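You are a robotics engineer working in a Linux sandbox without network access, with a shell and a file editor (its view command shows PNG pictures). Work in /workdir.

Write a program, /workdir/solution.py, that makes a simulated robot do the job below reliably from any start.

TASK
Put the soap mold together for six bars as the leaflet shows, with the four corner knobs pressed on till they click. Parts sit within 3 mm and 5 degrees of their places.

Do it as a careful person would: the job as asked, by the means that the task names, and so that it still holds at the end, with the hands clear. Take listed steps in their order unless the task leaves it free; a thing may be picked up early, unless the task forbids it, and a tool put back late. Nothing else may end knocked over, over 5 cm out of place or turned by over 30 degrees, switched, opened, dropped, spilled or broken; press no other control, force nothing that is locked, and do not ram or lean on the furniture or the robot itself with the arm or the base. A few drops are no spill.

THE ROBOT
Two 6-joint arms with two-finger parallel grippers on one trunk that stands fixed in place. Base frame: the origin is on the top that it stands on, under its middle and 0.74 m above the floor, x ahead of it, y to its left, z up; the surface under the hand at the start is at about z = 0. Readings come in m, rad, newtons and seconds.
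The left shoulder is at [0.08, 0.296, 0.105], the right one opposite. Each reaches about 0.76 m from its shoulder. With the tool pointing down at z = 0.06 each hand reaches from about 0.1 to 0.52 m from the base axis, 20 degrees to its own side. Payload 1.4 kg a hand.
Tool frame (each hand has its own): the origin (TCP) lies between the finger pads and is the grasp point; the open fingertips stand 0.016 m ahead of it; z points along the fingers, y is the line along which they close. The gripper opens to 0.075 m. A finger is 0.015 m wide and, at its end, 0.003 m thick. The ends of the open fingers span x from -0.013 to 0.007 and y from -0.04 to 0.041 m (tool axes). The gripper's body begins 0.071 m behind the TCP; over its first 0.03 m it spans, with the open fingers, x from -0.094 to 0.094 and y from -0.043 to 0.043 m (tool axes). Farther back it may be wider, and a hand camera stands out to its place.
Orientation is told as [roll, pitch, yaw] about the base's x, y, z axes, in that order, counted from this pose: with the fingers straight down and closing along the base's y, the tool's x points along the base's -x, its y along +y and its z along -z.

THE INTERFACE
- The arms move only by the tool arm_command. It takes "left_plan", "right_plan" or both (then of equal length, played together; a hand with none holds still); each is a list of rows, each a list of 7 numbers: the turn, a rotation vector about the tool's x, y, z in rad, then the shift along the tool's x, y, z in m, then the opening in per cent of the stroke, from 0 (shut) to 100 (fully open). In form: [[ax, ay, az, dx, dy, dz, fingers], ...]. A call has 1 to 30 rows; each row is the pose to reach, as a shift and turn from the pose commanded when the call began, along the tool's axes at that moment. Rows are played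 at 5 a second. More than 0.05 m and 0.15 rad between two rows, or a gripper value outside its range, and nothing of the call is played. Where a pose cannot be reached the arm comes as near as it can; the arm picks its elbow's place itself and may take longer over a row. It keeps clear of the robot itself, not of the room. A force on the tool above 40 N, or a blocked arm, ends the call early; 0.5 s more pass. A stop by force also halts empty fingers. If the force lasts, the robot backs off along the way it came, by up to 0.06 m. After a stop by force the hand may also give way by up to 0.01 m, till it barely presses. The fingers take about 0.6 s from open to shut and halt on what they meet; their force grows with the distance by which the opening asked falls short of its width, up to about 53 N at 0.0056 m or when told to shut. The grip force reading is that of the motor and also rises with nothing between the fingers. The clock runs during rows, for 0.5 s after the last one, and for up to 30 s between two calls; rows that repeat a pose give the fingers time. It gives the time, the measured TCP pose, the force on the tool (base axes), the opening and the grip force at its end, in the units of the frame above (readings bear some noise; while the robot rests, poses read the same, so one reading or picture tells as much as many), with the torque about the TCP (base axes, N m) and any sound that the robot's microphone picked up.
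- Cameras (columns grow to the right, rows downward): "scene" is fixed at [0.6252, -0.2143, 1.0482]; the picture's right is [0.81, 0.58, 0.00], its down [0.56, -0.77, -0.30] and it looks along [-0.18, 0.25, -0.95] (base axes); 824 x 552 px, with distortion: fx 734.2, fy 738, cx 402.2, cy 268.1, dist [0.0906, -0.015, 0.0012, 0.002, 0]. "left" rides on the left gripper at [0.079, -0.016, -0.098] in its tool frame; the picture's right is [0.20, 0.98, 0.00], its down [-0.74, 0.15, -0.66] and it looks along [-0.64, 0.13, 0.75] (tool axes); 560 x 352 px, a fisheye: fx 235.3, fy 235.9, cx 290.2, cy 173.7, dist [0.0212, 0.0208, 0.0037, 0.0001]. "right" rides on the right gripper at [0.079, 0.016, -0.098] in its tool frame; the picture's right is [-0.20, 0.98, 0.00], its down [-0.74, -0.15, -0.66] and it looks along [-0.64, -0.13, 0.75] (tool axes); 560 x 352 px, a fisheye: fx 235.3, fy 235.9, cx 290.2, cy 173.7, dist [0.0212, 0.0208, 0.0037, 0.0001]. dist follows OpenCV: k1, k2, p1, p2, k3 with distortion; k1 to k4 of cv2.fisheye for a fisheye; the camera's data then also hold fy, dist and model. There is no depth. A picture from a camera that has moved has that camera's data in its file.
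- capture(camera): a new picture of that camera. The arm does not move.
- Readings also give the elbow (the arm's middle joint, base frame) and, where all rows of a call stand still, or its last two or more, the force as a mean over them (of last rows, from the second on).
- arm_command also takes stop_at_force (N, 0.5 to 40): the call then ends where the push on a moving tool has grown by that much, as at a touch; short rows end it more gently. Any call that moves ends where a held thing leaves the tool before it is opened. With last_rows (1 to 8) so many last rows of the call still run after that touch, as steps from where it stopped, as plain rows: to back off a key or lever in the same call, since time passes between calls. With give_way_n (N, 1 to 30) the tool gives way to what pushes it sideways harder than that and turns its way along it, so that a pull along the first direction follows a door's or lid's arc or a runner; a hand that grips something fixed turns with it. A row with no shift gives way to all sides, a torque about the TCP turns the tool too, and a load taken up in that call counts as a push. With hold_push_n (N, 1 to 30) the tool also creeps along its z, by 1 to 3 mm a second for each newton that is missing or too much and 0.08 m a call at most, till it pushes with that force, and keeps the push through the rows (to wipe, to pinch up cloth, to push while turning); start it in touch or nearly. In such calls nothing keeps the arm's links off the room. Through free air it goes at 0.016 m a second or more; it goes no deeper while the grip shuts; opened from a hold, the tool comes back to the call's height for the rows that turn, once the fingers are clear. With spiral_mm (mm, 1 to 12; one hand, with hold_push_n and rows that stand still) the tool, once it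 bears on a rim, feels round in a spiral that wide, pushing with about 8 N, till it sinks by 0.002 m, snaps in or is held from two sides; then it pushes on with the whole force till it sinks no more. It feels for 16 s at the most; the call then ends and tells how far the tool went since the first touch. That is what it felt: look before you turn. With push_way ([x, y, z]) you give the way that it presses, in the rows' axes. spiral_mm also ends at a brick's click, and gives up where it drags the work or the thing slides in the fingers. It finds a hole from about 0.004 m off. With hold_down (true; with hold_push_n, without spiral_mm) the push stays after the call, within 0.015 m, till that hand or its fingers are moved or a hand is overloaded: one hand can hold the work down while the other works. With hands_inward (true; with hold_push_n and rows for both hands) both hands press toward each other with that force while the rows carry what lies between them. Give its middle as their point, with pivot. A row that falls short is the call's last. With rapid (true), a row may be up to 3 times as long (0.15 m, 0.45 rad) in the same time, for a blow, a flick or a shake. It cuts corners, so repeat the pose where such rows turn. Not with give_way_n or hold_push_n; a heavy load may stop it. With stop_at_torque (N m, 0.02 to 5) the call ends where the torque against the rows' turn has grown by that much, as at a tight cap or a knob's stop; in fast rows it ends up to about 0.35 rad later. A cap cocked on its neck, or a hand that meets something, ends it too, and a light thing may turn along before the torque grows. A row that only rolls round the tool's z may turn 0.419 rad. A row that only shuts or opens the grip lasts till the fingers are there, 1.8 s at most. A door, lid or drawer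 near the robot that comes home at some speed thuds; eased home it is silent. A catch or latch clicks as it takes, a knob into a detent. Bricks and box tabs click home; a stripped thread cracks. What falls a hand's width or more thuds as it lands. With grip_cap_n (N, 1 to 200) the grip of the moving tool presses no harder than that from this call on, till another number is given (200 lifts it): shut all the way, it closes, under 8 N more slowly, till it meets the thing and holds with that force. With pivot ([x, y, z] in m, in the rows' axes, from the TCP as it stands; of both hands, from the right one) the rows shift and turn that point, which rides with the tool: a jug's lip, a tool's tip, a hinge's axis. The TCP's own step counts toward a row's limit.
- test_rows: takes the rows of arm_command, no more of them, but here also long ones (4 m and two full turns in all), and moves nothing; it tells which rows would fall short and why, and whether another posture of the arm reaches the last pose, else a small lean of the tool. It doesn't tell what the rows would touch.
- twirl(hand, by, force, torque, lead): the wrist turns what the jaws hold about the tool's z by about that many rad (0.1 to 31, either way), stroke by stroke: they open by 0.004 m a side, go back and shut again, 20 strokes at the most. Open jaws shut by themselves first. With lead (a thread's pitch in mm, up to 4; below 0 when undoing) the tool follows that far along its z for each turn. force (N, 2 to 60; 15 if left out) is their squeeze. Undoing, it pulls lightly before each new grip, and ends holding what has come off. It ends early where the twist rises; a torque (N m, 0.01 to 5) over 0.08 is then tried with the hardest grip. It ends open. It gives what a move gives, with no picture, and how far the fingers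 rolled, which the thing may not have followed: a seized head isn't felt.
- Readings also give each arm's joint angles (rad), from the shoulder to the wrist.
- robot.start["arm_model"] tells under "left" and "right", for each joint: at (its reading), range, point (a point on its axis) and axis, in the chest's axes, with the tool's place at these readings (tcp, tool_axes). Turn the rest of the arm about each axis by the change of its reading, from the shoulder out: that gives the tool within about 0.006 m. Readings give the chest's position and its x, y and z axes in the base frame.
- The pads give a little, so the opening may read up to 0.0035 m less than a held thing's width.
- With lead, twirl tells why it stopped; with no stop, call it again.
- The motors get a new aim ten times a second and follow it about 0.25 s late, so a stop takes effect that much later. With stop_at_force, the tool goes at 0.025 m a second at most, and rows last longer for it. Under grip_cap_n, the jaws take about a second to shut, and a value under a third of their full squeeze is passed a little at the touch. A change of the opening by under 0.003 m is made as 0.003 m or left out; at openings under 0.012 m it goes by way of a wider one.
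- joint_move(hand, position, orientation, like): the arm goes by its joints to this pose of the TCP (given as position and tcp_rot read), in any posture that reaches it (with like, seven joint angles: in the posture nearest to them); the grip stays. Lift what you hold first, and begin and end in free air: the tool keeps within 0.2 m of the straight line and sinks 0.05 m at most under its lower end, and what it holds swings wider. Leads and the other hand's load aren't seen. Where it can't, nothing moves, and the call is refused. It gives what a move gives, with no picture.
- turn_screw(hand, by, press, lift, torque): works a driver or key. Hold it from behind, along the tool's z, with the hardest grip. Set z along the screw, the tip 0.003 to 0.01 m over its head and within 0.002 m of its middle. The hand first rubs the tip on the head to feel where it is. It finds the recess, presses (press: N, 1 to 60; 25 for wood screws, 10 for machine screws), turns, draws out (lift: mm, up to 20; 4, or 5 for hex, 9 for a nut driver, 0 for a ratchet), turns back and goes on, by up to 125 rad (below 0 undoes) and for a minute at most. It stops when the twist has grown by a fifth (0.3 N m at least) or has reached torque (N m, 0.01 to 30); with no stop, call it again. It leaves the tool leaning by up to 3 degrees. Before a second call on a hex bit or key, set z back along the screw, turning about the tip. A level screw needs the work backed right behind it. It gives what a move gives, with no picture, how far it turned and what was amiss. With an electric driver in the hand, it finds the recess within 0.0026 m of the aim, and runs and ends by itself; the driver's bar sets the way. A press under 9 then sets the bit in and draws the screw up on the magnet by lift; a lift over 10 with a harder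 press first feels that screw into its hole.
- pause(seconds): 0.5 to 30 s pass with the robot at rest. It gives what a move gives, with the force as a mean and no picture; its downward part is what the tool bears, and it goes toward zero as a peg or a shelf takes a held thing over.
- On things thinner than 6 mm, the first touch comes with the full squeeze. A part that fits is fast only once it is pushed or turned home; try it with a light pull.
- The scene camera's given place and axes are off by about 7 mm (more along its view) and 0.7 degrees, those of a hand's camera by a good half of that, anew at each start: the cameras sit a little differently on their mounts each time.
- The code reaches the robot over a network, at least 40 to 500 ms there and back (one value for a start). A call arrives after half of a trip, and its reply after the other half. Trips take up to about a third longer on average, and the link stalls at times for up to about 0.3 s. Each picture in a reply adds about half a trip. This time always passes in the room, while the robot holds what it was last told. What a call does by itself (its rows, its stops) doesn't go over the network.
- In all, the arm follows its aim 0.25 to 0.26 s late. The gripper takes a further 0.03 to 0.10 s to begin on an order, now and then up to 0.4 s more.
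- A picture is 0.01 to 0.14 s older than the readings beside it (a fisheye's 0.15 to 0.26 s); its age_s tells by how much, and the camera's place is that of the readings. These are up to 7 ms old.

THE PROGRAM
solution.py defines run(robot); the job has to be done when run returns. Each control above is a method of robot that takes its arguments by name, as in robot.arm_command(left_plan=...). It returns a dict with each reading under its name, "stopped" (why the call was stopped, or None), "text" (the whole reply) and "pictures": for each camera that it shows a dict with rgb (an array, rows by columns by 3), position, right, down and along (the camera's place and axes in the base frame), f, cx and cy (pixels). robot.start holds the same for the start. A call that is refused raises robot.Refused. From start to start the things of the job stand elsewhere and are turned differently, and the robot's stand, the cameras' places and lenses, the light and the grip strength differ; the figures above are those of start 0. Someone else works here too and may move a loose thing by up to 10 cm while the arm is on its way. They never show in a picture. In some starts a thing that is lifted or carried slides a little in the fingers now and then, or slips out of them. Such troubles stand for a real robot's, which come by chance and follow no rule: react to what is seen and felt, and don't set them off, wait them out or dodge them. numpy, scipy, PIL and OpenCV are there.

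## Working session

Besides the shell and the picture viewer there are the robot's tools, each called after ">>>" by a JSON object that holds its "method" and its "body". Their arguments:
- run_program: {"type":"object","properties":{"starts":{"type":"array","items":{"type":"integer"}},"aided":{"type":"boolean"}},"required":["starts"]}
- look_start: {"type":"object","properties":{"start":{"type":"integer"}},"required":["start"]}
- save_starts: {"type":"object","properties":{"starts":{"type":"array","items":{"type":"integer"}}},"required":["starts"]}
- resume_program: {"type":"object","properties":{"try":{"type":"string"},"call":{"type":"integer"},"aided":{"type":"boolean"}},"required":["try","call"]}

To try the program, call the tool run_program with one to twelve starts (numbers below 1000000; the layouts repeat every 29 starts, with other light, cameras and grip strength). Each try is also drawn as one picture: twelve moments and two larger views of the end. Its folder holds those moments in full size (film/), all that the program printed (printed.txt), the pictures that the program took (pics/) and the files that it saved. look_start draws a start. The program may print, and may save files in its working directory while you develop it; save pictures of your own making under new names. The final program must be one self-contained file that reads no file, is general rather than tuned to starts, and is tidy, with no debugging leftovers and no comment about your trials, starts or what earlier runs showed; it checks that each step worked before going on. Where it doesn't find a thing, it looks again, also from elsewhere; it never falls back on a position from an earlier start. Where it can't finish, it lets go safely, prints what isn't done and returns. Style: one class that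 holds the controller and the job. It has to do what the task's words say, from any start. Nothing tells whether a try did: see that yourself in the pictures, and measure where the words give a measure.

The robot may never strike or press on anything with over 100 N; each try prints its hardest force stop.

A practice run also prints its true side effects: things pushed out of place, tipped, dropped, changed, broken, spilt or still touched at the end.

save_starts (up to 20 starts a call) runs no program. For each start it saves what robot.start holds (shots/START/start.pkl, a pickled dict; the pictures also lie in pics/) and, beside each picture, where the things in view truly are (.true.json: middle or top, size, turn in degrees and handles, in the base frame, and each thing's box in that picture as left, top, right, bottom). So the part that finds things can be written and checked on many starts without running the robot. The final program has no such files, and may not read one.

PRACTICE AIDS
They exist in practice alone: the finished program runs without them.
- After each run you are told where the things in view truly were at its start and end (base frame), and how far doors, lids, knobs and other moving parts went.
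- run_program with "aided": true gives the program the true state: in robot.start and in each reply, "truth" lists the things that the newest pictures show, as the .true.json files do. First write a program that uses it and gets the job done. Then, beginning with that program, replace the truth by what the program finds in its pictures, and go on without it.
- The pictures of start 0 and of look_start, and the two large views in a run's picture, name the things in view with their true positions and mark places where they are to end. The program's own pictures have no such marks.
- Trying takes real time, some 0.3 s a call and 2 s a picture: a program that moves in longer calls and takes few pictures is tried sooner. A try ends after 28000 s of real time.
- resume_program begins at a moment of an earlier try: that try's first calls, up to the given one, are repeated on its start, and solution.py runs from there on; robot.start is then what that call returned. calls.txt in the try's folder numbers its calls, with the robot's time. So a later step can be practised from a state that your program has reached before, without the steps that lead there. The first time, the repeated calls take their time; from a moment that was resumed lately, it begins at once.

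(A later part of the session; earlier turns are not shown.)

```bash
cd /workdir; sed -n 1,400p src/d_job.py
```

```text
    # ------------------------------------------------------------ planning

    def waiting(self, kind):
        """The parts of a kind that are not in the mold yet."""
        return [name for name in self.things() if name.startswith(kind) and self.frames[name].parent != 'base']

    def free_seats(self, kind):
        taken = [self.frames[name].rest[:3, 3] for name in self.on('base') if name.startswith(kind)]
        return [seat for seat in SEATS[kind] if all(norm(seat[:3, 3] - place) > 0.01 for place in taken)]

    def ranked(self, options):
        """Options, which begin with their merit, from the best on. After setbacks chance has a growing say."""
        whims = 0.03 * self.setbacks * self.random.random(len(options))
        return [options[index] for index in np.argsort(-whims - [option[0] for option in options])]

    def hover_ease(self, hand, tools, height=HOVER):
        return np.minimum(self.ease(hand, tools), self.ease(hand, shift(z=height) @ tools))

    def plate_ease(self, hand, kind, poses):
        """How easily a hand holds a plate at, and hovering over, some poses: by pose, end and tilt."""
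        return self.hover_ease(hand, poses[..., None, None, :, :] @ plate_grips(kind)) - 0.1 * abs(TILTS - 35 * DEG)

    def facing(self):
        """The long board's frame turned so that its x points to the nearer shoulder, and that side's hand."""
        board = self.pose('long board')
        hand = min(SIDE, key=lambda hand: norm(root_of(hand) - board[:3, 3]))
        return max(board @ HALF_TURNS, key=lambda pose: pose[:3, X] @ (root_of(hand) - pose[:3, 3])), hand

    def pull_needed(self):
        """The least shift and turn of the long board after which a hand takes its plates easily, and that hand."""
        def fetching(moves, steepest):
            eases = np.array([self.plate_ease(hand, part[:-2], moves @ self.pose(part)) for part in parts])
            return eases[..., TILTS < steepest].max((-1, -2)).min(0)

        (board, hand), parts = self.facing(), self.on('long board')
        if not parts or fetching(EYE, 51 * DEG) > (COMFORT if self.board_home is None else 0.06):
            return EYE, hand
        length, heading, turn = (mesh(range(30, 220, 15), range(-24, 25, 8), range(-15, 16, 3)) * [MM, DEG, DEG]).T
        moves = board @ planar(length * np.cos(heading), length * np.sin(heading), turn) @ inv(board)
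        room = self.room_at(carry(moves @ board, rim_of('long board')), ['long board', *parts, *self.family('base')])
        merit = np.minimum(fetching(moves, 46 * DEG), 0.25) + 8 * np.minimum(room.min(1), 0.018)
        return moves[(merit - 0.5 * length - 0.25 * abs(heading - turn / 4) - 0.04 * abs(turn)).argmax()], hand

    def workability(self, bases, pull):
        """How easily the hardest of the remaining steps is done, for some poses of the base."""
        eases = []
        for kind in PLATES:
            parts = [(pull if self.frames[name].parent == 'long board' else EYE) @ self.pose(name)
                     for name in self.waiting(kind) if self.frames[name].parent in STANDS]
            fetch = {hand: self.plate_ease(hand, kind, np.array(parts)).max(1).min(0) if parts else 1 for hand in SIDE}
            eases += [np.max([np.minimum(self.plate_ease(hand, kind, bases @ seat), fetch[hand]) for hand in SIDE],
                             (0, 2, 3)) for seat in self.free_seats(kind)]
        for seat in self.free_seats('knob'):
            tops = (bases @ seat)[:, :3, 3] + [0, 0, 0.03]
            tools = {hand: pinching(tops, heading_to(hand, tops), 25 * DEG) for hand in SIDE}
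            eases.append(np.max([self.ease(hand, tools[hand]) for hand in SIDE], 0))
        return np.min(eases, 0)

    def base_room(self, bases):
        """How far the base is from other things and from the table's sides."""
        rim = carry(bases, rim_of('base'))
        return np.minimum(self.room_at(rim, ['base'] + self.on('base')), 0.355 - abs(rim[..., Y])).min(-1)

    def fetch_room(self, bases, pull):
        """How far the base is from where the long board is to go, and from the hand that takes its plates there."""
        rim = carry(inv(pull @ self.facing()[0]) @ bases, rim_of('base'))
        return distance_to(FETCH_ZONE, rim).min(-1) + (not self.on('long board'))

    def base_is_handy(self, pull):
        """Whether the base can stay where it is. The demands fall with each tow, and once the work has begun."""
        base = self.pose('base')[None]
        demand = 0.06 if self.on('base') else max(COMFORT - 0.03 * (self.tows + 1), 0.06)
        room = -0.01 if pull is EYE else 0.005
        return self.workability(base, pull)[0] > demand and self.fetch_room(base, pull)[0] > room

    def handles(self):
        """Where the base can be towed by: a point on it, the tool's headings there and the width to grip."""
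        walls = [self.frames[name].rest for name in self.on('base') if 'wall' in name]
        if walls:
            return [(wall[:3, 3] + [0, 0, 0.042], yaw_of(wall @ HALF_TURNS), 6 * MM) for wall in walls]
        return [((post - 2 * MM * np.sign(post)) * [1, 1, 0] + [0, 0, 0.057], HEADINGS[::6], 24 * MM) for post in POSTS]

    def plan_tow(self, pull):
        """The tow that brings the base nearest to a good place: hand, grip, its width, the way and its likely end."""
        base = self.pose('base')
        places = mesh(np.arange(0.24, 0.6, 0.02), np.arange(-0.26, 0.3, 0.02), np.arange(0, 180, 10) * DEG)
        places = places[piecewise(lambda some: self.fetch_room(planar(*some.T), pull), places) > 0.025]
        places = places[piecewise(lambda some: self.base_room(planar(*some.T)), places) > 0.025]
        merit = piecewise(lambda some: self.workability(planar(*some.T), pull), places)
        places = places[merit >= min(merit.max() - 0.03, COMFORT + 0.03)]
        moves = mesh(np.arange(-0.3, 0.31, 0.025), np.arange(-0.3, 0.31, 0.025), (-1, 0, 1))
        moves = moves[(norm(moves[:, :2], axis=1) > 0.02) & (norm(moves[:, :2], axis=1) < 0.31)]

        def miss(ends):
            off = np.hypot(norm(ends[:, None, :2, 3] - places[:, :2], axis=2),
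                           0.25 * wrap(yaw_of(ends)[:, None] - places[:, 2], np.pi))
            return np.sort(off, 1)[:, :6].mean(1)

        def crowding(point, moves):
            return sum(np.maximum(0.015 - self.base_room(towed(base, point, moves, swing)), 0).max(1)
                       for swing in (0.8, 1.15, 1.5))

        options = []
        for handle in self.handles():
            ways = towed(base, handle[0], moves)
            costs = piecewise(miss, ways[:, -1]) + 0.05 * norm(moves[:, :2], axis=1) + 0.01 * abs(moves[:, 2])
            some = np.argsort(costs)[:400]
            costs = costs[some] + 2 * piecewise(lambda few: crowding(handle[0], few), moves[some], 100)
            options += [(-cost, handle, way, twist) for cost, way, twist in zip(costs, ways[some], moves[some, 2])]
        for _, handle, way, twist in sorted(options, key=lambda option: -option[0]):
            about = shift(*handle[0])
            leads = way @ about @ spin(Z, twist * np.minimum(np.arange(1, len(way) + 1) * 10, 22) * DEG) @ inv(about)
            hand, grip = self.tow_grip(handle, leads)
            if hand:
                return hand, grip, handle[2], leads, way[-1]
        raise RuntimeError('there is no way to bring the base within reach')

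    def tow_grip(self, handle, way):
        """A free hand and a grip on a handle with which it can follow the base along a way."""
        base, (point, headings, width) = self.pose('base'), handle
        grips = shift(*point) @ pointing(*mesh(headings, np.arange(0, 51, 5) * DEG).T)
        poses = np.r_[(shift(z=0.05) @ base)[None], base[None], way[1::3], shift(z=0.03) @ way[-1:]]
        options = [(min(ease, 0.3) - 0.2 * grip[Z, X] ** 2, hand, grip) for hand in SIDE if not self.on(hand)
                   for ease, grip in zip(self.ease(hand, poses[:, None] @ grips).min(0), grips) if ease > 0.1]
        for _, hand, grip in self.ranked(options):
            joints = joints_for(hand, poses @ grip)
            if (self.clearance(hand, joints[:2], width + SPARE).min() > 0.006
                    and self.clearance(hand, joints, width, self.family('base')).min() > 0.015):
                return hand, grip
        return None, None

    def plan_plate(self, kind):
        """The hand, the plate of a kind and the grip with which one gets into the mold most easily."""
        options, grips = [], plate_grips(kind)
        for hand, part, seat in product(SIDE, self.waiting(kind), self.free_seats(kind)):
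            fetch = self.plate_ease(hand, kind, self.pose(part))
            place = self.plate_ease(hand, kind, self.pose('base') @ seat)
            for end, way, tilt in product(range(2), range(2), range(len(TILTS))):
                ease = min(fetch[end, tilt], place[way, tilt])
                if ease > 0:
                    options.append((min(ease, 0.3) - 0.15 * abs(TILTS[tilt] - 35 * DEG), hand, part, grips[end, tilt],
                                    self.pose('base') @ seat @ grips[way, tilt]))
        for _, hand, part, grip, last in self.ranked(options):
            tools = shift(z=[[0], [HOVER]]) @ np.array([self.pose(part) @ grip, last])
            if self.clearance(hand, joints_for(hand, tools), 0.02, [part]).min() > 2 * MM:
                return hand, part, grip
        raise RuntimeError(f'no hand reaches both a {kind} and its place')

    def choose_seat(self, hand, part):
        """Puts the frame 'seat' where the held part goes most easily into the mold. Tells whether there is a place."""
        options, knob = [], part in KNOBS
        for seat, turn in product(self.free_seats(part[:-2]), spin(Z, HEADINGS) if knob else HALF_TURNS):
            tool = self.pose('base') @ seat @ turn @ inv(self.pose(part, hand))
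            joints, ease = joints_for(hand, tool), self.hover_ease(hand, tool, 0.04 if knob else HOVER)
            room = self.clearance(hand, joints, max(self.gap(hand), 0.02), [part]) if ease > 0.01 else -1
            if room > 0:
                options.append((ease + 20 * min(room, 0.004) - 0.1 * knob * abs(joints[5]), seat @ turn))
        if options:
            self.add('seat', 'base', self.ranked(options)[0][1], spread(0, 0))
        return bool(options)

    def seating(self, hand, kind, grips):
        """For some grips on a plate, how easily a hand brings it to a free seat."""
        seats = np.concatenate([self.pose('base') @ seat @ HALF_TURNS for seat in self.free_seats(kind)])
        return self.hover_ease(hand, seats[:, None] @ grips).max(0)

    def plan_pick(self, part):
        """The hand and the grip with which a plate that lies about is best picked up."""
        kind, options = part[:-2], []
        grips = loose_grips(kind)
        tools = self.pose(part) @ grips
        ways = np.array([backed(tools, 7 * MM), backed(tools, 0.055), shift(z=0.06) @ tools])
        for hand, edges in product(SIDE, (False, True)):
            ease = self.ease(hand, ways).min(0)
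            some = np.flatnonzero((ease > 0.03) & (by_edges(grips) == edges) & (tools[:, Z, Z] < 0.2))
            joints = joints_for(hand, ways[:2, some])
            room = self.clearance(hand, joints, EDGE_GAP if edges else FACE_GAP, [part]).min(0, initial=1)
            ready = well_held(kind, grips[some]) & (self.seating(hand, kind, grips[some]) > 0.05)
            passed = self.seating(OTHER[hand], kind, plate_grips(kind).reshape(-1, 4, 4)).max() > 0.05
            merits = (np.minimum(ease[some], 0.2) + 20 * np.minimum(room, 0.005) + np.where(ready, 0.3, 0.15 * passed)
                      - 0.1 * edges * abs(grips[some, X, Z]))
            options += [(merits[k], hand, grips[some[k]], ready[k]) for k in np.flatnonzero(room > -MM)]
        if not options:
            raise RuntimeError(f'no hand gets at the {part}')
        options = self.ranked(options)[:25]
        return next(((hand, grip) for _, hand, grip, ready in options if ready or self.plan_handover(hand, part, grip)),
                    options[0][1:3])

    def plan_handover(self, giver, part, held):
        """Where one hand, with a given grip, holds a plate out, and the usual grip for the other hand; or None."""
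        taker, grips = OTHER[giver], plate_grips(part[:-2]).reshape(-1, 4, 4)
        poses = shift(*self.random.uniform((0.2, -0.15, 0.17), (0.45, 0.15, 0.33), (12000, 3)).T)
        poses[:, :3, :3] = Rotation.from_quat(self.random.standard_normal((len(poses), 4))).as_matrix()
        gives = poses @ held @ shift(z=[[0], [-0.05]])
        ease = self.ease(giver, gives).min(0)
        poses, gives, ease = poses[ease > 0.15], gives[:, ease > 0.15], ease[ease > 0.15]
        takes = poses[:, None] @ shift(z=[[[0]], [[0.055]]]) @ grips
        ease = np.minimum(self.ease(taker, takes).min(0), ease[:, None])
        merits = np.minimum(ease, 0.4) + 2 * self.seating(taker, part[:-2], grips).clip(0, 0.15)
        merits += 3 * norm(grips[:, :3, 3] - held[:3, 3], axis=1).clip(0, 0.07)
        for _, pose, grip in self.ranked([(merits[index], *index) for index in zip(*np.nonzero(ease > 0.15))])[:200]:
            giving, taking = joints_for(giver, gives[:, pose]), joints_for(taker, takes[:, pose, grip])
            if (self.clearance(giver, giving, OPEN, [part], taking[0]).min() > 2 * MM
                    and min(self.clearance(taker, taking, gap, [part], giving[0]).min() for gap in (0, 0.034)) > 2 * MM
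                    and self.room_at(carry(poses[pose], PLATES[part[:-2]].inside), [part]).min() > 0.06):
                return gives[0, pose], grips[grip]

    # ------------------------------------------------------------ making room to work

    def reach_for(self, hand, name, grip, gap, height):
        """Opens the fingers and brings them down to a grip on a thing, looking from above and from close by."""
        def over(distance):
            if host or name == 'base':
                return self.pose(name) @ shift(z=distance) @ grip
            return backed(self.pose(name) @ grip, distance)

        host, self.opening[hand] = self.frames[name].parent, 100 * gap / OPEN
        self.travel(hand, over(height), alone=host not in SIDE)
        self.look(hand, name, wide=True)
        self.steer(hand, over(0.55 * height))
        self.look(hand, name)
        self.steer(hand, over(0.006))
        for _ in range(3):
            miss = self.steer(hand, over(0))
            if miss < 1.5 * MM:
                break
        log('     reach miss', ((self.pose(hand) - self.pose(name) @ grip)[:3, 3] / MM).round(1))
        if miss > (4 if name in KNOBS else 6) * MM:
            self.barred[hand] += [self.aim(hand, over(0))] * (hand in self.adrift)
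            raise RuntimeError(f'the {hand} hand does not get at the {name}')

    def close_on(self, hand, name, width):
        self.widths[hand] = width
        self.set_gap(hand, 0)
        if not self.holds(hand):
            raise RuntimeError(f'the {hand} hand has not got hold of the {name}')

    def holds(self, hand):
        return max(self.widths[hand] - 3.5 * MM, 1.5 * MM) < self.gap(hand) < self.widths[hand] + 3 * MM

    def tow_base(self, pull):
        """Tows the base towards a place where the remaining steps are within easy reach."""
        hand, grip, width, way, end = self.plan_tow(pull)
        self.reach_for(hand, 'base', grip, width + SPARE, 0.05)
        self.close_on(hand, 'base', width)
        tools = shift(z=0.004) @ way @ grip
        move = (tools[-1] - tools[0])[:3, 3]
        log('   tow plan', end[:2, 3], round(yaw_of(end) / DEG), 'from', self.pose('base')[:2, 3], round(yaw_of(self.pose('base')) / DEG))
        self.tows += 1
        self.follow(hand, self.aim(hand, np.r_[tools, shift(*move / norm(move) * 0.028) @ tools[-1:]]), 0.012, 3)
        self.relax(hand)
        self.set_gap(hand, width + SPARE)
        self.add('base', None, end, spread(FLAT + (8,), (15, 15, 0.2)))
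        self.rise(hand, 0.05)

    def pull_board(self, hand, pull):
        """Draws the long board within reach by the near end of one of its plates."""
        options = []
        for part, turn, tilt in product(self.on('long board'), HALF_TURNS, np.arange(30, 61, 3) * DEG):
            grip = turn @ shift(0.014 - self.frames[part].shape.half, 0, 0.042) @ pointing(0, tilt)
            tools = shift(z=[0, 0.035]) @ self.pose(part) @ grip
            ease = min(*self.ease(hand, tools) + [0, 0.03], 0.15)
            room = min(*self.clearance(hand, joints_for(hand, tools), 0.04, [part]), 0.006)
            options.append((ease + 20 * room - 0.2 * tilt, part, grip))
        _, part, grip = self.ranked(options)[0]
        self.board_home = self.pose('long board') if self.board_home is None else self.board_home
        self.take(hand, part, grip, 0.04, 0.035)
        try:
            self.drag(hand, part, pull @ self.pose('long board'))
            self.glide(hand, self.pose('long board') @ self.in_clips(part) @ inv(self.pose(part, hand)))
            self.relax(hand)
            self.set_gap(hand, 0.03)
        finally:
            self.add(part, 'long board', self.in_clips(part), 2 * IN_CLIPS)
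            self.add('long board', None, level(self.pose('long board')), spread(FLAT + (2,), (4, 4, 0.2)))
        self.rise(hand, 0.05)

    def in_clips(self, part):
        """The upright pose of a plate on its board, as far along its clips as it is now."""
        board, stand = clips_of(part)
        return stand @ shift((inv(stand) @ self.pose(part, board))[X, 3])

    def drag(self, hand, part, goal):
        """Leans the held plate till it jams in its clips and draws the board to a goal with it, a stretch a look."""
        lean, lead = LEAN, np.zeros(3)
        log('   pull', goal[:2, 3], round(yaw_of(goal) / DEG), 'from', self.pose('long board')[:2, 3], round(yaw_of(self.pose('long board')) / DEG))
        for stretch in range(10):
            board, stand, start = level(self.pose('long board')), self.in_clips(part), self.pose(part)[:3, 3]
            left = norm(((goal - board) @ stand)[:2, 3])
            if left < 0.008 or abs(stand[X, 3]) > 0.035:
                return
            turn = np.clip(2 * wrap(yaw_of(goal) - yaw_of(board)), -8 * DEG, 8 * DEG)
            step = ((goal - board) @ stand)[:3, 3] * min(1, 0.035 / left)
            leant = shift(*lead) @ board @ stand @ spin(Z, turn) @ spin(X, lean * np.sign(stand[Y, 3]))
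            tools = shift(*np.outer([1] if stretch else [0, 1], step).T) @ leant @ inv(self.pose(part, hand))
            self.follow(hand, self.aim(hand, tools) + windup(hand, self.joints[hand], start, [0, 0, -3.5]), 0.008, 2)
            moved = (self.pose(part)[:3, 3] - start) * [1, 1, 0]
            self.add('long board', None, level(self.pose(part)) @ inv(level(stand)), spread((0.7, 0.3, 2), (8, 3, 0.5)))
            self.look(hand, 'long board')
            lead = np.clip(lead + 0.6 * (step - moved), -0.025, 0.025)
            now = self.pose(part, 'long board')
            log('     drag', round(lean / DEG, 1), (moved / MM).round(0), (lead / MM).round(0), (to_vector(inv(stand) @ now) / spread(1, 1)).round(1), 'x', round(now[X, 3] / MM), (to_vector(self.pose('long board')) / spread(1, 1)).round(1), self.reading[hand + '_force'])
            if now[Z, 3] > BOARD_TOP + 5 * MM:
                lean -= 1.5 * DEG
            elif abs(now[X, 3] - stand[X, 3]) > 6 * MM:
                lean += 2 * DEG

    def straying(self, board):
        """How far a pose of the long board is from its own place, a turn by 30 degrees counting like 5 cm."""
        home = board if self.board_home is None else self.board_home
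        return np.hypot(norm((board - home)[:2, 3]), 0.1 * wrap(yaw_of(board) - yaw_of(home), np.pi))

    def plan_push(self):
        """The hand and the tool's way that push the long board back, and where it will end; or None if none helps."""
        board, options = self.pose('long board'), []
        if self.straying(board) < 0.035:
            return None
        move = (self.board_home - board)[:3, 3]
        front = max(HALF_TURNS, key=lambda turn: (board @ turn)[:3, X] @ move)
        for short in (0, 0.008, 0.016, 0.024):
            ways = [pushed(board @ front, norm(move) - short, turn) for turn in np.arange(-30, 31, 2) * DEG]
            way = min(ways, key=lambda way: self.straying(way[-1]))
            turn, gain = wrap(yaw_of(way[-1]) - yaw_of(way[0])), self.straying(board) - self.straying(way[-1])
            tips = way @ shift(-0.115, np.clip(-0.085 * turn, -0.022, 0.022), 4 * MM)
            tips = np.r_[tips[:1] @ shift(-0.018), tips[1:] @ spin(Z, 0.15 * turn), tips[-1:] @ shift(0.004)]
            for hand, first, last in product(SIDE, PRESS_TILTS, TILTS[:6]):
                tilts = last + (first - last) * np.linspace(1, 0, len(tips)) ** 2
                tools = tips @ pointing(0, tilts) @ shift(-4 * MM, 0, -16 * MM)
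                ease = min(self.ease(hand, tools).min(), self.ease(hand, shift(z=0.04) @ tools[0]), 0.15)
                if ease > 0.02 and gain > 0.01:
                    room = self.clearance(hand, joints_for(hand, shift(z=0.003) @ tools), OPEN, ['long board']).min()
                    merit = ease + 20 * min(room, 0.002) - 0.1 * (first + last) + 4 * gain
                    options += [(merit, hand, tools, way[-1] @ front)] * int(room > -2 * MM)
        return self.ranked(options)[0][1:] if options else None

    def push_board(self, hand, tools, end):
        """Pushes the long board along a way with the tips of the open fingers."""
        board = self.pose('long board')
        log('   push', hand, np.arccos(-tools[[0, -1], 2, 2]) / DEG, self.ease(hand, tools).min(), 'to', end[:2, 3], round(yaw_of(end) / DEG), 'home', self.board_home[:2, 3], round(yaw_of(self.board_home) / DEG))
        self.opening[hand] = 100
        self.travel(hand, shift(z=0.04) @ tools[0])
        self.look(hand, 'long board')
        tools = self.pose('long board') @ inv(board) @ tools
        self.steer(hand, shift(z=0.01) @ tools[0])
        self.steer(hand, tools[0])
        self.follow(hand, self.aim(hand, tools[1:]) + self.trim[hand], 0.012)
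        self.glide(hand, backed(self.pose(hand), 0.025))
        self.add('long board', None, end, spread(FLAT + (4,), (15, 10, 0.2)))
        self.rise(hand, 0.05)

    # ------------------------------------------------------------ taking and placing

    def take(self, hand, part, grip, gap, height=0.055):
        """Grips a part; from then on it rides with the hand, squared up between the pads."""
        self.reach_for(hand, part, grip, gap, height)
        error = to_vector(self.pose(part, hand) @ grip)
        self.close_on(hand, part, WIDTH if by_edges(grip) else self.frames[part].shape.thickness)
        square = spin(Z, wrap(np.arctan2(-grip[X, Y], grip[Y, Y]), np.pi)) if part in KNOBS else EYE
        self.add(part, hand, from_vector(error * [0, 1, 0, 1, 0, 1]) @ inv(grip) @ square, GRIPPED)

    def holding_at(self, hand, part, height, offset=EYE):
        """The tool poses that hold a part that high over its seat, and off it by some more."""
        return self.pose('seat') @ shift(z=height) @ offset @ inv(self.pose(part, hand))

    def offset(self, part):
        """How a part is turned and shifted against its seat."""
        return to_vector(self.pose(part, 'seat'))

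    def height(self, part):
        return self.offset(part)[5]

    def line_up(self, hand, part, height):
        """Brings a held part down to a height over its seat in steps, each making up for what the last one missed."""
        for above in np.array([11, 7, 3.5, 0]) * MM:
            self.steer(hand, self.holding_at(hand, part, height + above))
            if above == 7 * MM:
                self.look(hand, 'base')
        log('   aligned', (self.offset(part) / spread(1, 1)).round(1))

    def sway(self, hand, part, size):
        """Rubs a held part about over its seat under a light, straight push."""
        rows = np.arange(1, 31)[:, None]
        waves = np.sin(2 * np.pi * rows / [11, 9, 13, 15, 6.5, 4] + self.random.uniform(0, 6, 6))
        waves *= spread((0.3, 0.4, 0.4), (2, 2, 0.7)) * size * np.sqrt(abs(np.sin(np.pi * rows / len(rows))))
        joints = self.aim(hand, self.holding_at(hand, part, self.height(part), from_vector(waves)))
        self.follow(hand, joints + windup(hand, self.joints[hand], self.pose(part)[:3, 3], [0, 0, -2.5]))
        self.look(hand, 'base')

    def lower(self, hand, part, low):
        """Lets a held part down towards its seat, swaying it ever wider where it hangs. Tells whether it got low."""
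        stuck = 0
        while stuck < 4 and self.height(part) > low + 0.7 * MM * stuck:
            height = self.height(part)
            if stuck:
                self.sway(hand, part, stuck + 0.3)
            else:
                self.glide(hand, self.holding_at(hand, part, max(height - 0.01, low - 0.004)), 0.003)
            log('   down', stuck, (self.offset(part) / spread(1, 1)).round(1))
            stuck = 0 if height - self.height(part) > 2.5 * MM else stuck + 1
```

```bash
cd /workdir; sed -n 400,780p src/d_job.py; cat src/e_tail.py; cat dev/hook.py
```

```text
            stuck = 0 if height - self.height(part) > 2.5 * MM else stuck + 1
        return stuck < 4

    def let_go(self, hand, part, gap):
        """Leaves the held part in its seat in the mold and checks it."""
        self.set_gap(hand, gap)
        self.unchecked = hand, part, self.pose(hand, part), gap
        self.add(part, 'base', self.frames['seat'].rest, spread((1, 1, 0.5), (0.6, 0.6, 3)))
        self.rise(hand, 0.05)
        self.check()

    def check(self):
        """Looks whether the part that was put in last is home. A plate that stands high is taken out again."""
        hand, part, grip, gap = self.unchecked
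        if norm(self.pose(hand, part)[:3, 3]) > 0.15:
            self.travel(hand, shift(z=0.05) @ self.pose(part) @ grip)
        self.look(hand, part)
        self.unchecked = None
        log('   end', part, (self.offset(part) / spread(1, 1)).round(1))
        off = self.offset(part)
        if part not in KNOBS and off[5] + abs(off[Y]) * self.frames[part].shape.half > 3.5 * MM:
            self.take(hand, part, grip, gap)
            self.rise(hand, HOVER, 0.005)

    def deliver(self, hand, part):
        """Puts the held part where it belongs or, if it is badly held for that, sees to it that it is taken anew."""
        has_seat = self.choose_seat(hand, part)
        if self.setbacks > 3 and self.setbacks % 3 == 1:
            self.set_aside(hand, part)
        elif part in KNOBS:
            upright = has_seat and -0.05 < -self.holding_at(hand, part, 0)[Z, X] < 0.7
            self.put_on(hand, part) if upright else self.lay_down(hand, part)
        elif has_seat and self.insert(hand, part):
            self.let_go(hand, part, 0.02)
        else:
            self.hand_over(hand, part)

    def set_aside(self, hand, part):
        """Sets a held part down on a free spot of the table."""
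        boxes, held = self.frames[part].shape.boxes, self.pose(part, hand)
        fingertips = mesh([-0.008, 0.008], [0], [0.017])
        corners = np.r_[carry(held, mesh(*zip(boxes[:, 0].min(0), boxes[:, 1].max(0)))), fingertips]
        downs = pointing(0, np.arange(-35, 60, 3) * DEG)
        heights = carry(downs, corners)[..., Z]
        down = (heights[:, :-2].mean(1) - heights.min(1)).argmin()
        spots = mesh(np.arange(0.2, 0.56, 0.03), np.arange(-0.24, 0.25, 0.03), HEADINGS)
        tools = planar(*spots.T, MM - heights[down].min()) @ downs[down]
        tools, gap = tools[self.hover_ease(hand, tools, 0.05) > 0.15], min(self.gap(hand) + 0.018, OPEN)
        rooms = piecewise(lambda some: self.room_at(carry(some, corners), [part]).min(1), tools)
        for _, tool in self.ranked(list(zip(rooms, tools)))[:300]:
            if self.clearance(hand, joints_for(hand, shift(z=0.01) @ tool), gap) > 0.006:
                self.travel(hand, shift(z=0.05) @ tool)
                self.glide(hand, tool)
                self.set_gap(hand, gap)
                self.lose(part)
                return self.rise(hand, 0.07)
        raise RuntimeError(f'there is no place to set the {part} down')

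    # ------------------------------------------------------------ the plates

    def fit_plate(self, hand, part, grip, gap):
        board = self.frames[part].parent
        self.take(hand, part, grip, gap)
        self.relax(hand)
        if board:
            self.doubt(board, spread(FLAT + (1,), (2, 2, 0)))
        self.rise(hand, 0.025, 0.005)
        self.rise(hand, HOVER - 0.02)
        self.check_grip(self.snap(hand), part)
        self.deliver(hand, part)

    def insert(self, hand, part):
        """Lowers the held plate into its seat. Tells whether it is in; if not, it is lifted out."""
        if not well_held(part[:-2], self.pose(hand, part)):
            return False
        height, overs = 0.054, self.holding_at(hand, part, HOVER + np.array([0, 0.01, 0.02]))
        self.travel(hand, overs[np.count_nonzero(self.ease(hand, overs[1:]) > 0.06)])
        self.look(hand, 'base')
        for _ in range(3):
            if not well_held(part[:-2], self.pose(hand, part)):
                break
            self.line_up(hand, part, height)
            if self.lower(hand, part, 1.5 * MM) or self.height(part) < 8 * MM:
                self.relax(hand)
                return True
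            height = self.height(part) + 8 * MM
        self.glide(hand, self.holding_at(hand, part, max(self.height(part), HOVER)), 0.005)
        return False

    def hand_over(self, giver, part):
        """Passes the held plate to the other hand, which takes it with a usual grip."""
        plan, taker = self.plan_handover(giver, part, self.pose(giver, part)), OTHER[giver]
        if not plan:
            return self.set_aside(giver, part)
        log('   handover', (plan[0] @ self.pose(part, giver))[:3].round(2).tolist(), joints_for(giver, plan[0]))
        self.travel(giver, plan[0])
        self.check_grip(self.snap(giver), part)
        self.take(taker, part, plan[1], 0.034)
        self.set_gap(giver, min(self.gap(giver) + 0.022, OPEN))
        self.glide(giver, self.pose(giver) @ shift(z=-0.05))
        self.check_grip(self.snap(taker), part)
        self.park(giver)

    # ------------------------------------------------------------ the knobs

    def lead_way(self, hand, tools, gap):
        """The leeway of the commands that bring a tool down to some poses, as they have to lead it."""
        return self.leeway(hand, self.aim(hand, shift(z=-0.01) @ tools), gap)

    def knob_grips(self, hand, name, headings, tilts, lifts=(0,)):
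        """Clear and easy tool poses that pinch a loose knob's rim: their merit, tilts against its axis and poses."""
        pose = self.pose(name)
        axis = pose[:3, Z] * np.sign(pose[Z, Z] + 1e-9)
        lean = np.arccos(min(axis[Z], 1))
        own = shift(*pose[:3, 3]) @ spin(Z, np.arctan2(axis[Y], axis[X])) @ spin(Y, lean)
        headings, tilts, lifts = mesh(headings, tilts, lifts).T
        tools = shift(z=lifts) @ own @ pinching(np.zeros(3), headings, tilts, (3 + 4 * np.sin(lean) ** 2) * MM)
        ways = np.array([backed(tools, distance) for distance in (0, 0.025, 0.05)])
        ease = self.ease(hand, ways).min(0)
        some = np.flatnonzero((ease > 0.05) & (tools[:, Z, Z] < -0.65) & (abs(tools[:, Z, Y]) < 0.6))
        joints = joints_for(hand, ways[:, some])
        room, tight = (self.clearance(hand, joints, gap, [name]).min(0, initial=1) for gap in (KNOB_GAP, TIGHT_GAP))
        room, leeway = np.maximum(room, tight - MM), self.lead_way(hand, tools[some], TIGHT_GAP)
        merit = (np.minimum(ease[some], 0.3) + 25 * np.minimum(room - 0.004, 0) + 25 * np.minimum(leeway - 0.012, 0)
                 - 8 * lifts[some] - 0.15 * abs(tools[some, Z, Y]))
        return merit[tight > 0], tilts[some[tight > 0]], tools[some[tight > 0]]

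    def pressing(self, hand):
        """For each tilt, how well a hand presses a knob onto the free post where that is easiest."""
        places = np.array([(self.pose('base') @ seat)[:3, 3] for seat in self.free_seats('knob')])
        ease = self.hover_ease(hand, pinching(places, heading_to(hand, places), PRESS_TILTS[:, None]), 0.04)
        return np.minimum(ease.max(1), 0.25) - 0.3 * abs(PRESS_TILTS - 15 * DEG)

    def plan_knob(self, name):
        """The best way to take a knob that lies flat straight to a post: merit, hand and the tool's pose."""
        options = []
        for hand in SIDE if self.pose(name)[Z, Z] > 0.98 else ():
            merits = self.pressing(hand)
            for ease, tilt, tool in zip(*self.knob_grips(hand, name, HEADINGS, PRESS_TILTS)):
                merit = min(ease, merits[abs(PRESS_TILTS - tilt).argmin()]) - 0.01 * abs(joints_for(hand, tool)[5])
                options += [(merit, hand, tool)] * int(merit > 0.03)
        return self.ranked(options)[0] if options else (0, None, None)

    def laying_spots(self, name):
        """Free places on the boards from where a knob is easy to bring to a post."""
        grid = mesh(np.arange(-0.08, 0.081, 0.02), np.arange(-0.09, 0.091, 0.03), [0.024])
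        spots = np.concatenate([carry(self.pose(board), grid) for board in STANDS])
        spots = spots[self.room_at(spots + [0, 0, 0.026], [name]) > 0.0395]
        fetch = np.max([np.minimum(self.ease(hand, pinching(spots, heading_to(hand, spots), PRESS_TILTS[:, None])),
                                   self.pressing(hand)[:, None]).max(0) for hand in SIDE], 0)
        return spots[fetch > fetch.max() - 0.03]

    def layings(self, hand, held, spots):
        """Tool poses that set a knob, held in some pose, down on one of the spots as flat as may be, with merits."""
        downs = pointing(*mesh(HEADINGS, KNOB_TILTS).T)
        knobs = downs @ held
        lean = np.arccos(np.clip(knobs[:, Z, Z], -1, 1))
        lift = BOARD_TOP + knob_height(lean) + MM - knobs[:, Z, 3]
        some = np.flatnonzero(lean < lean.min() + 25 * DEG)
        spot = spots[self.random.integers(len(spots), size=len(some))]
        tools = shift(spot[:, X], spot[:, Y], lift[some]) @ downs[some]
        ease = self.hover_ease(hand, tools, 0.04)
        merits = np.minimum(ease, 0.2) - 0.3 * np.maximum(lean[some] - 10 * DEG, 0)
        return list(zip(merits[ease > 0.03], tools[ease > 0.03]))

    def can_lay(self, hand, name, tool):
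        return self.clearance(hand, joints_for(hand, shift(z=3 * MM) @ tool), KNOB_GAP, [name]) > 0

    def plan_relay(self, name):
        """The hand and the tool's pose with which a knob is best taken to be laid flat where it is easy to fetch."""
        spots, headings = self.laying_spots(name), np.r_[HEADINGS, HEADINGS + 7.5 * DEG]
        options = [(merit + min(ease - 0.2, 0), hand, tool, end) for hand in SIDE
                   for ease, _, tool in zip(*self.knob_grips(hand, name, headings, ANY_TILTS, (0, 3 * MM, 6 * MM)))
                   for merit, end in self.layings(hand, inv(tool) @ self.pose(name), spots)]
        for _, hand, tool, end in self.ranked(options):
            if self.can_lay(hand, name, end):
                return hand, tool
        raise RuntimeError(f'no hand gets at the {name}')

    def inspect(self, name):
        """Looks at a spotted knob from close by, with the hand that is likely to take it. Tells whether it is one."""
        (_, hand, tool), place = self.plan_knob(name), self.pose(name)[:3, 3]
        views = self.views_of(place, 0.065, KNOB_GAP)
        self.tried.append(place[:2])
        for _, hand, tool in self.ranked(views + ([(0.3, hand, backed(tool, 0.05))] if hand else []))[:1]:
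            picture = self.view(hand, tool, KNOB_GAP)
            if self.make_out(picture, name):
                self.tell_faces(picture, name)
                return True
        self.frames[name].shape = None
        return False

    def sightings(self):
        """The knobs that were spotted; then those that a new survey shows, then those that the hands' cameras show."""
        yield self.waiting('knob')
        self.survey()
        yield self.waiting('knob')
        for picture in self.lookouts():
            self.spot_knobs(picture)
            yield self.waiting('knob')

    def next_knob(self):
        """The handiest loose knob, seen from close by."""
        for names in self.sightings():
            for name in sorted(names, key=lambda name: self.tries_at(self.pose(name)[:3, 3]) - self.plan_knob(name)[0]):
                if self.inspect(name):
                    return name
        raise RuntimeError('no loose knob can be found')

    def tell_faces(self, picture, name):
        """Turns a knob's frame over if the picture shows that its hole is on the other side. Tells whether it did."""
        eye = self.pose(picture.camera, name)[:3, 3]
        wrong = abs(eye[Z]) > 0.4 * norm(eye) and self.hole_shows(picture, name) != (eye[Z] < 0)
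        if wrong:
            self.add(name, None, self.pose(name) @ spin(Y, np.pi), spread((3, 3, 0), 2))
        return wrong

    def fit_knob(self):
        """Takes the handiest knob: straight to a post if it can be, else to a better place."""
        name = self.next_knob()
        merit, hand, tool = self.plan_knob(name)
        log('   knob plan', name, round(merit, 2), hand, self.pose(name)[:3, 3], self.pose(name)[:3, 2])
        if hand:
            self.take_knob(hand, name, tool)
            return self.deliver(hand, name)
        for _ in range(2):
            hand, tool = self.plan_relay(name)
            self.travel(hand, backed(tool, 0.05))
            if not self.tell_faces(self.look(hand, name, wide=True), name):
                self.take_knob(hand, name, tool)
                return self.lay_down(hand, name)
        raise RuntimeError(f'it is not clear which way round the {name} lies')

    def take_knob(self, hand, name, tool):
        wide, tight = (min(self.clearance(hand, joints_for(hand, tool), gap, [name]), self.lead_way(hand, tool, gap))
                       for gap in (KNOB_GAP, TIGHT_GAP))
        gap = TIGHT_GAP if min(tight, 0.007) > wide + MM else KNOB_GAP
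        self.take(hand, name, inv(self.pose(name)) @ tool, gap, 0.05)
        self.tried.pop()
        tool = self.pose(hand)
        self.follow(hand, self.aim(hand, np.array([shift(z=0.008) @ tool, backed(tool, 0.045)])), 0.008)

    def lay_down(self, hand, name):
        """Sets the held knob down, as flat as may be, where it is easy to fetch."""
        spots = self.laying_spots(name)
        options = [option for _ in range(5) for option in self.layings(hand, self.pose(name, hand), spots)]
        end = next((tool for _, tool in self.ranked(options) if self.can_lay(hand, name, tool)), None)
        if end is None:
            raise RuntimeError(f'there is no place to lay the {name} down')
        self.travel(hand, shift(z=0.04) @ end)
        self.steer(hand, shift(z=0.01) @ end)
        self.glide(hand, end)
        self.set_gap(hand, KNOB_GAP)
        self.add(name, None, self.pose(name), spread(5, 3))
        self.rise(hand, 0.04)

    def put_on(self, hand, name):
        """Sets the held knob on its pin and presses it home."""
        self.travel(hand, self.holding_at(hand, name, 0.035))
        self.look(hand, 'base')
        self.heard = ''
        for _ in range(3):
            self.line_up(hand, name, 0.0135)
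            if self.lower(hand, name, 5 * MM) and self.press(hand, name):
                return self.let_go(hand, name, KNOB_GAP)
        self.rise(hand, 0.04)
        self.lay_down(hand, name)
        raise RuntimeError(f'the {name} does not go onto its pin')

    def clicked(self):
        return 'snap' in self.heard or 'click' in self.heard

    def press(self, hand, name):
        """Presses a held knob down its pin ever harder. Tells whether it has clicked."""
        joints, force = self.aim(hand, self.holding_at(hand, name, 0)), 0
        newton = windup(hand, joints, self.pose(name)[:3, 3], [0, 0, -1])
        while force < 36 and not self.clicked():
            self.follow(hand, joints + np.outer(force + np.linspace(0, 4, 4)[1:], newton))
            force += 4
        log('   pressed', force, self.clicked(), (self.offset(name) / spread(1, 1)).round(1), self.reading[hand + '_force'])
        self.follow(hand, joints + np.outer(np.linspace(force, 0, 8)[1:], newton))
        return self.clicked()

    # ------------------------------------------------------------ the job

    def left_to_do(self):
        return [kind for kind in SEATS for _ in self.free_seats(kind)]

    def advance(self):
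        """Does the step that the state of the job calls for. Tells whether there was one."""
        kinds, (pull, puller) = self.left_to_do(), self.pull_needed()
        loads = [(hand, part) for hand in SIDE for part in self.on(hand)]
        loose = [part for part in self.on(None) if kinds and part[:-2] == kinds[0] != 'knob']
        if self.unchecked:
            self.check()
        elif loose and not loads:
            hand, grip = self.plan_pick(loose[0])
            log('   pick', hand, grip[:3].round(3).tolist())
            self.fit_plate(hand, loose[0], grip, EDGE_GAP if by_edges(grip) else FACE_GAP)
        elif kinds and not self.base_is_handy(pull):
            self.tow_base(pull)
        elif loads:
            self.deliver(*loads[0])
        elif pull is not EYE:
            self.pull_board(puller, pull)
        elif kinds and kinds[0] in PLATES:
            self.fit_plate(*self.plan_plate(kinds[0]), 0.034)
        elif push := self.plan_push():
            self.push_board(*push)
        elif kinds:
            self.fit_knob()
        else:
            return False
        return True

    def withdraw(self, hand):
        """After a mishap: keeps a part that is still held, lets go of anything else and lifts the hand."""
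        for part in self.on(hand):
            if not self.holds(hand):
                self.lose(part)
        if not self.on(hand) and self.opening[hand] == 0:
            self.relax(hand)
            self.set_gap(hand, min(self.gap(hand) + 0.014, OPEN))
        for _ in range(3):
            if self.pose(hand)[Z, 3] > 0.13:
                return
            self.relax(hand)
            slants = mesh(*[(-0.6, -0.3, 0, 0.3, 0.6)] * 2, [1])
            ways = shift(*np.multiply.outer(slants.T, (0.015, 0.03, 0.05))) @ self.pose(hand)
            rooms = np.minimum(self.clearance(hand, joints_for(hand, ways)), 0.1 * self.ease(hand, ways)).clip(-1, 0.01)
            merits = 10 * (rooms.sum(1) - 0.01 * norm(slants[:, :2], axis=1))
            for _, end in self.ranked(list(zip(merits, ways[:, -1]))):
                if self.permitted(hand, end):
                    self.glide(hand, end)
                    break

    def give_up(self, reason):
        """Empties and parks the hands, and tells what is not done."""
        undone = [f'a {kind} is not in place' for kind in self.left_to_do()]
        if self.board_home is not None and self.straying(self.pose('long board')) > 0.05:
            undone.append('the long board is not back in its place')
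        for hand in SIDE:
            try:
                self.withdraw(hand)
                for part in self.on(hand):
                    self.set_aside(hand, part)
                self.park(hand)
            except Exception as error:
                undone.append(str(error))
        print(f"Gave up, as {reason or 'nothing brings the job on'}. Not done: {', '.join(undone)}.")

    def run(self):
        least, steps, mishap = np.inf, 0, None
        while self.setbacks < 8 and steps < 16:
            try:
                if 'right fingers' not in self.frames:
                    self.prepare()
                for hand in SIDE if mishap else ():
                    self.withdraw(hand)
                mishap = None
                self.survey()
                if not self.advance():
                    return print('The mold is put together.')
            except Exception as error:
                mishap = error
                self.setbacks += 1
                log('!! mishap', error)
                self.mishap_hook()
            steps += 1
            if len(self.left_to_do()) < least:
                least, steps, self.setbacks = len(self.left_to_do()), 0, 0
                self.barred, self.tried = {hand: [] for hand in SIDE}, []
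        self.give_up(mishap)


def run(robot):
    MoldAssembler(robot).run()


# ======== development hooks ========
import time as _time, traceback as _tb, pickle as _pk
np.set_printoptions(precision=3, suppress=True, linewidth=170)
cv2.setNumThreads(1)
_LOG = open('log.txt', 'w')
TRUTH = open('truth.txt', 'w')
TRACE = open('trace.txt', 'w')
def log(*a):
    print(*a, file=_LOG, flush=True)
def _overlay(m, pic, names, s=2):
    im = cv2.resize(np.uint8(pic.rgb[:, :, ::-1]), None, fx=s, fy=s, interpolation=cv2.INTER_CUBIC)
    for k, n in enumerate(names):
        p, st = m.outline(pic, n)
        if len(p):
            for u in m.imaged(pic, n, p, st).pixels:
                cv2.circle(im, (int((u[0] + .5) * s), int((u[1] + .5) * s)), 1,
                           [(0, 0, 255), (255, 0, 0), (0, 255, 255), (255, 0, 255)][k % 4], -1)
    return im
class _Rob:
    def __init__(s, r):
        s.r, s.start, s.Refused, s.n, s.truth = r, r.start, r.Refused, 0, r.start.get('truth')
    def __getattr__(s, k):
        f = getattr(s.r, k)
        def g(**kw):
            rep = f(**kw)
            s.n += 1
            if 'truth' in rep and k == 'capture':
                s.truth = rep['truth']
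                T = s.truth['things'] if isinstance(s.truth, dict) else s.truth
                print(s.n, kw['camera'], ' | '.join(f"{t['name']} {t.get('centre')} {t.get('yaw')} {t.get('tilt')}" for t in T), file=TRUTH, flush=True)
            if k == 'arm_command' and TRACE: print(s.n, round(rep['clock'], 1), *[x for h in SIDE if h + '_plan' in kw for x in (h, rep[h + '_position'], rep[h + '_tcp_rot'], rep[h + '_force'], rep[h + '_finger_gap'])], file=TRACE, flush=True)
            extra = [l for l in rep.get('text', '').split('\n') if any(w in l.lower() for w in ('sound', 'heard', 'click', 'thud', 'microph', 'short', 'slip'))]
            if extra or rep.get('stopped'): log(f'   #{s.n} {k}', rep.get('stopped'), extra)
            return rep
        return g
_Base = MoldAssembler
class MoldAssembler(_Base):
    count = 0
    def __init__(self, robot):
        _Base.__init__(self, _Rob(robot))
    def snap(self, camera):
        pic = _Base.snap(self, camera)
        pic.n = self.robot.n
        return pic
    def dump(self, tag):
        d = {k: v for k, v in self.__dict__.items() if k not in ('robot', 'orderly', 'rnd', 'troubles')}
        d['orderly'] = None
        d['frames'] = {k: Data(slot=f.slot, parent=f.parent, rest=f.rest, shape=next((('P', a) for a, b in PLATES.items() if b is f.shape), None) or next((('S', a) for a, b in SHAPES.items() if b is f.shape), None) or (('K', 0) if f.shape is KNOB else None)) for k, f in self.frames.items()}
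        _pk.dump(d, open(f'state_{tag}.pkl', 'wb'))
    def match(self, picture, names):
        if getattr(picture, 'dumped', 0) == 0 and DUMP:
            picture.dumped = 1
            self.dump(f'{picture.n:03d}')
            _pk.dump((picture.camera, picture.lens, names), open(f'pic_{picture.n:03d}.pkl', 'wb'))
        return _Base.match(self, picture, names)
    def learn(self, picture, names, fit=None):
        fit = fit or self.match(picture, names)
        good = _Base.learn(self, picture, names, fit)
        log(f'  #{picture.n} t={self.reading["clock"]:.0f} {picture.camera}:', ' '.join(f'{n.replace(" ", "_")}={fit.quality[n]:.2f}/{fit.counts[n]}' for n in names if fit.counts[n] > 7))
        cv2.imwrite(f'o{picture.n:03d}.jpg', _overlay(self, picture, names))
        return good
    def mishap_hook(self):
        log(''.join(_tb.format_exc().split('\n')[-8:-2:3]))
        for c in ('scene', 'left', 'right'):
            if c == 'scene' or abs(self.joints[c] - self.homes[c]).max() > 0.1:
                p = self.snap(c)
                cv2.imwrite(f'm{p.n:03d}_{c}.jpg', _overlay(self, p, self.things()))
        self.mishaps = getattr(self, 'mishaps', 0) + 1
        if self.mishaps > MAX_MISHAPS: raise SystemError('too many mishaps')
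    def look(self, hand, *needed, **kw):
        try:
            return _Base.look(self, hand, *needed, **kw)
        except RuntimeError:
            log('  look failed', needed)
            raise
def _traced(name):
    f = getattr(_Base, name)
    def g(self, *a, **k):
        t = _time.process_time()
        log(f'> {name} #{self.robot.n} t={self.reading["clock"]:.0f}', [x for x in a if isinstance(x, (str, int, float))])
        r = f(self, *a, **k)
        if name == 'survey':
            log('   at', ' | '.join(f'{n} {self.pose(n)[:2, 3]} {yaw_of(self.pose(n)) / DEG:.0f}' for n in list(SHAPES)[:3]), 'knobs', len(self.waiting('knob')))
        return r
    setattr(MoldAssembler, name, g)
for _n in ('survey', 'tow_base', 'pull_board', 'fit_plate', 'insert', 'reach_for', 'fit_knob', 'push_board', 'put_on', 'hand_over', 'set_aside', 'find_plate', 'lay_down', 'withdraw', 'inspect'):
    if hasattr(_Base, _n): _traced(_n)
DUMP = True
MAX_MISHAPS = 9
def run(robot):
    m = MoldAssembler(robot)
    try:
        m.run()
    except Exception:
        log(_tb.format_exc())
        print(_tb.format_exc().split('\n')[-2])
        for c in ('scene', 'left', 'right'):
            p = m.snap(c)
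            cv2.imwrite(f'fail_{c}.jpg', _overlay(m, p, m.things()))
    import resource; log('rss', resource.getrusage(0).ru_maxrss // 1024, 'calls', m.robot.n, 'clock', m.reading['clock'], 'cpu', _time.process_time())
def resumed(robot, run, n):
    """the assembler as it stood at picture call n of an earlier run"""
    m = MoldAssembler.__new__(MoldAssembler)
    m.__dict__.update(_pk.load(open(f'/workdir/runs/{run}/state_{n:03d}.pkl', 'rb')))
    for f in m.frames.values():
        f.shape = None if f.shape is None else {'P': PLATES, 'S': SHAPES, 'K': {0: KNOB}}[f.shape[0]][f.shape[1]]
    m.robot = _Rob(robot)
    m.robot.n = n
    return m
def true_of(m, word):
    T = m.robot.truth['things'] if isinstance(m.robot.truth, dict) else m.robot.truth
    return [(t['name'], t.get('centre'), t.get('yaw'), t.get('tilt')) for t in T if word in t['name']]
```

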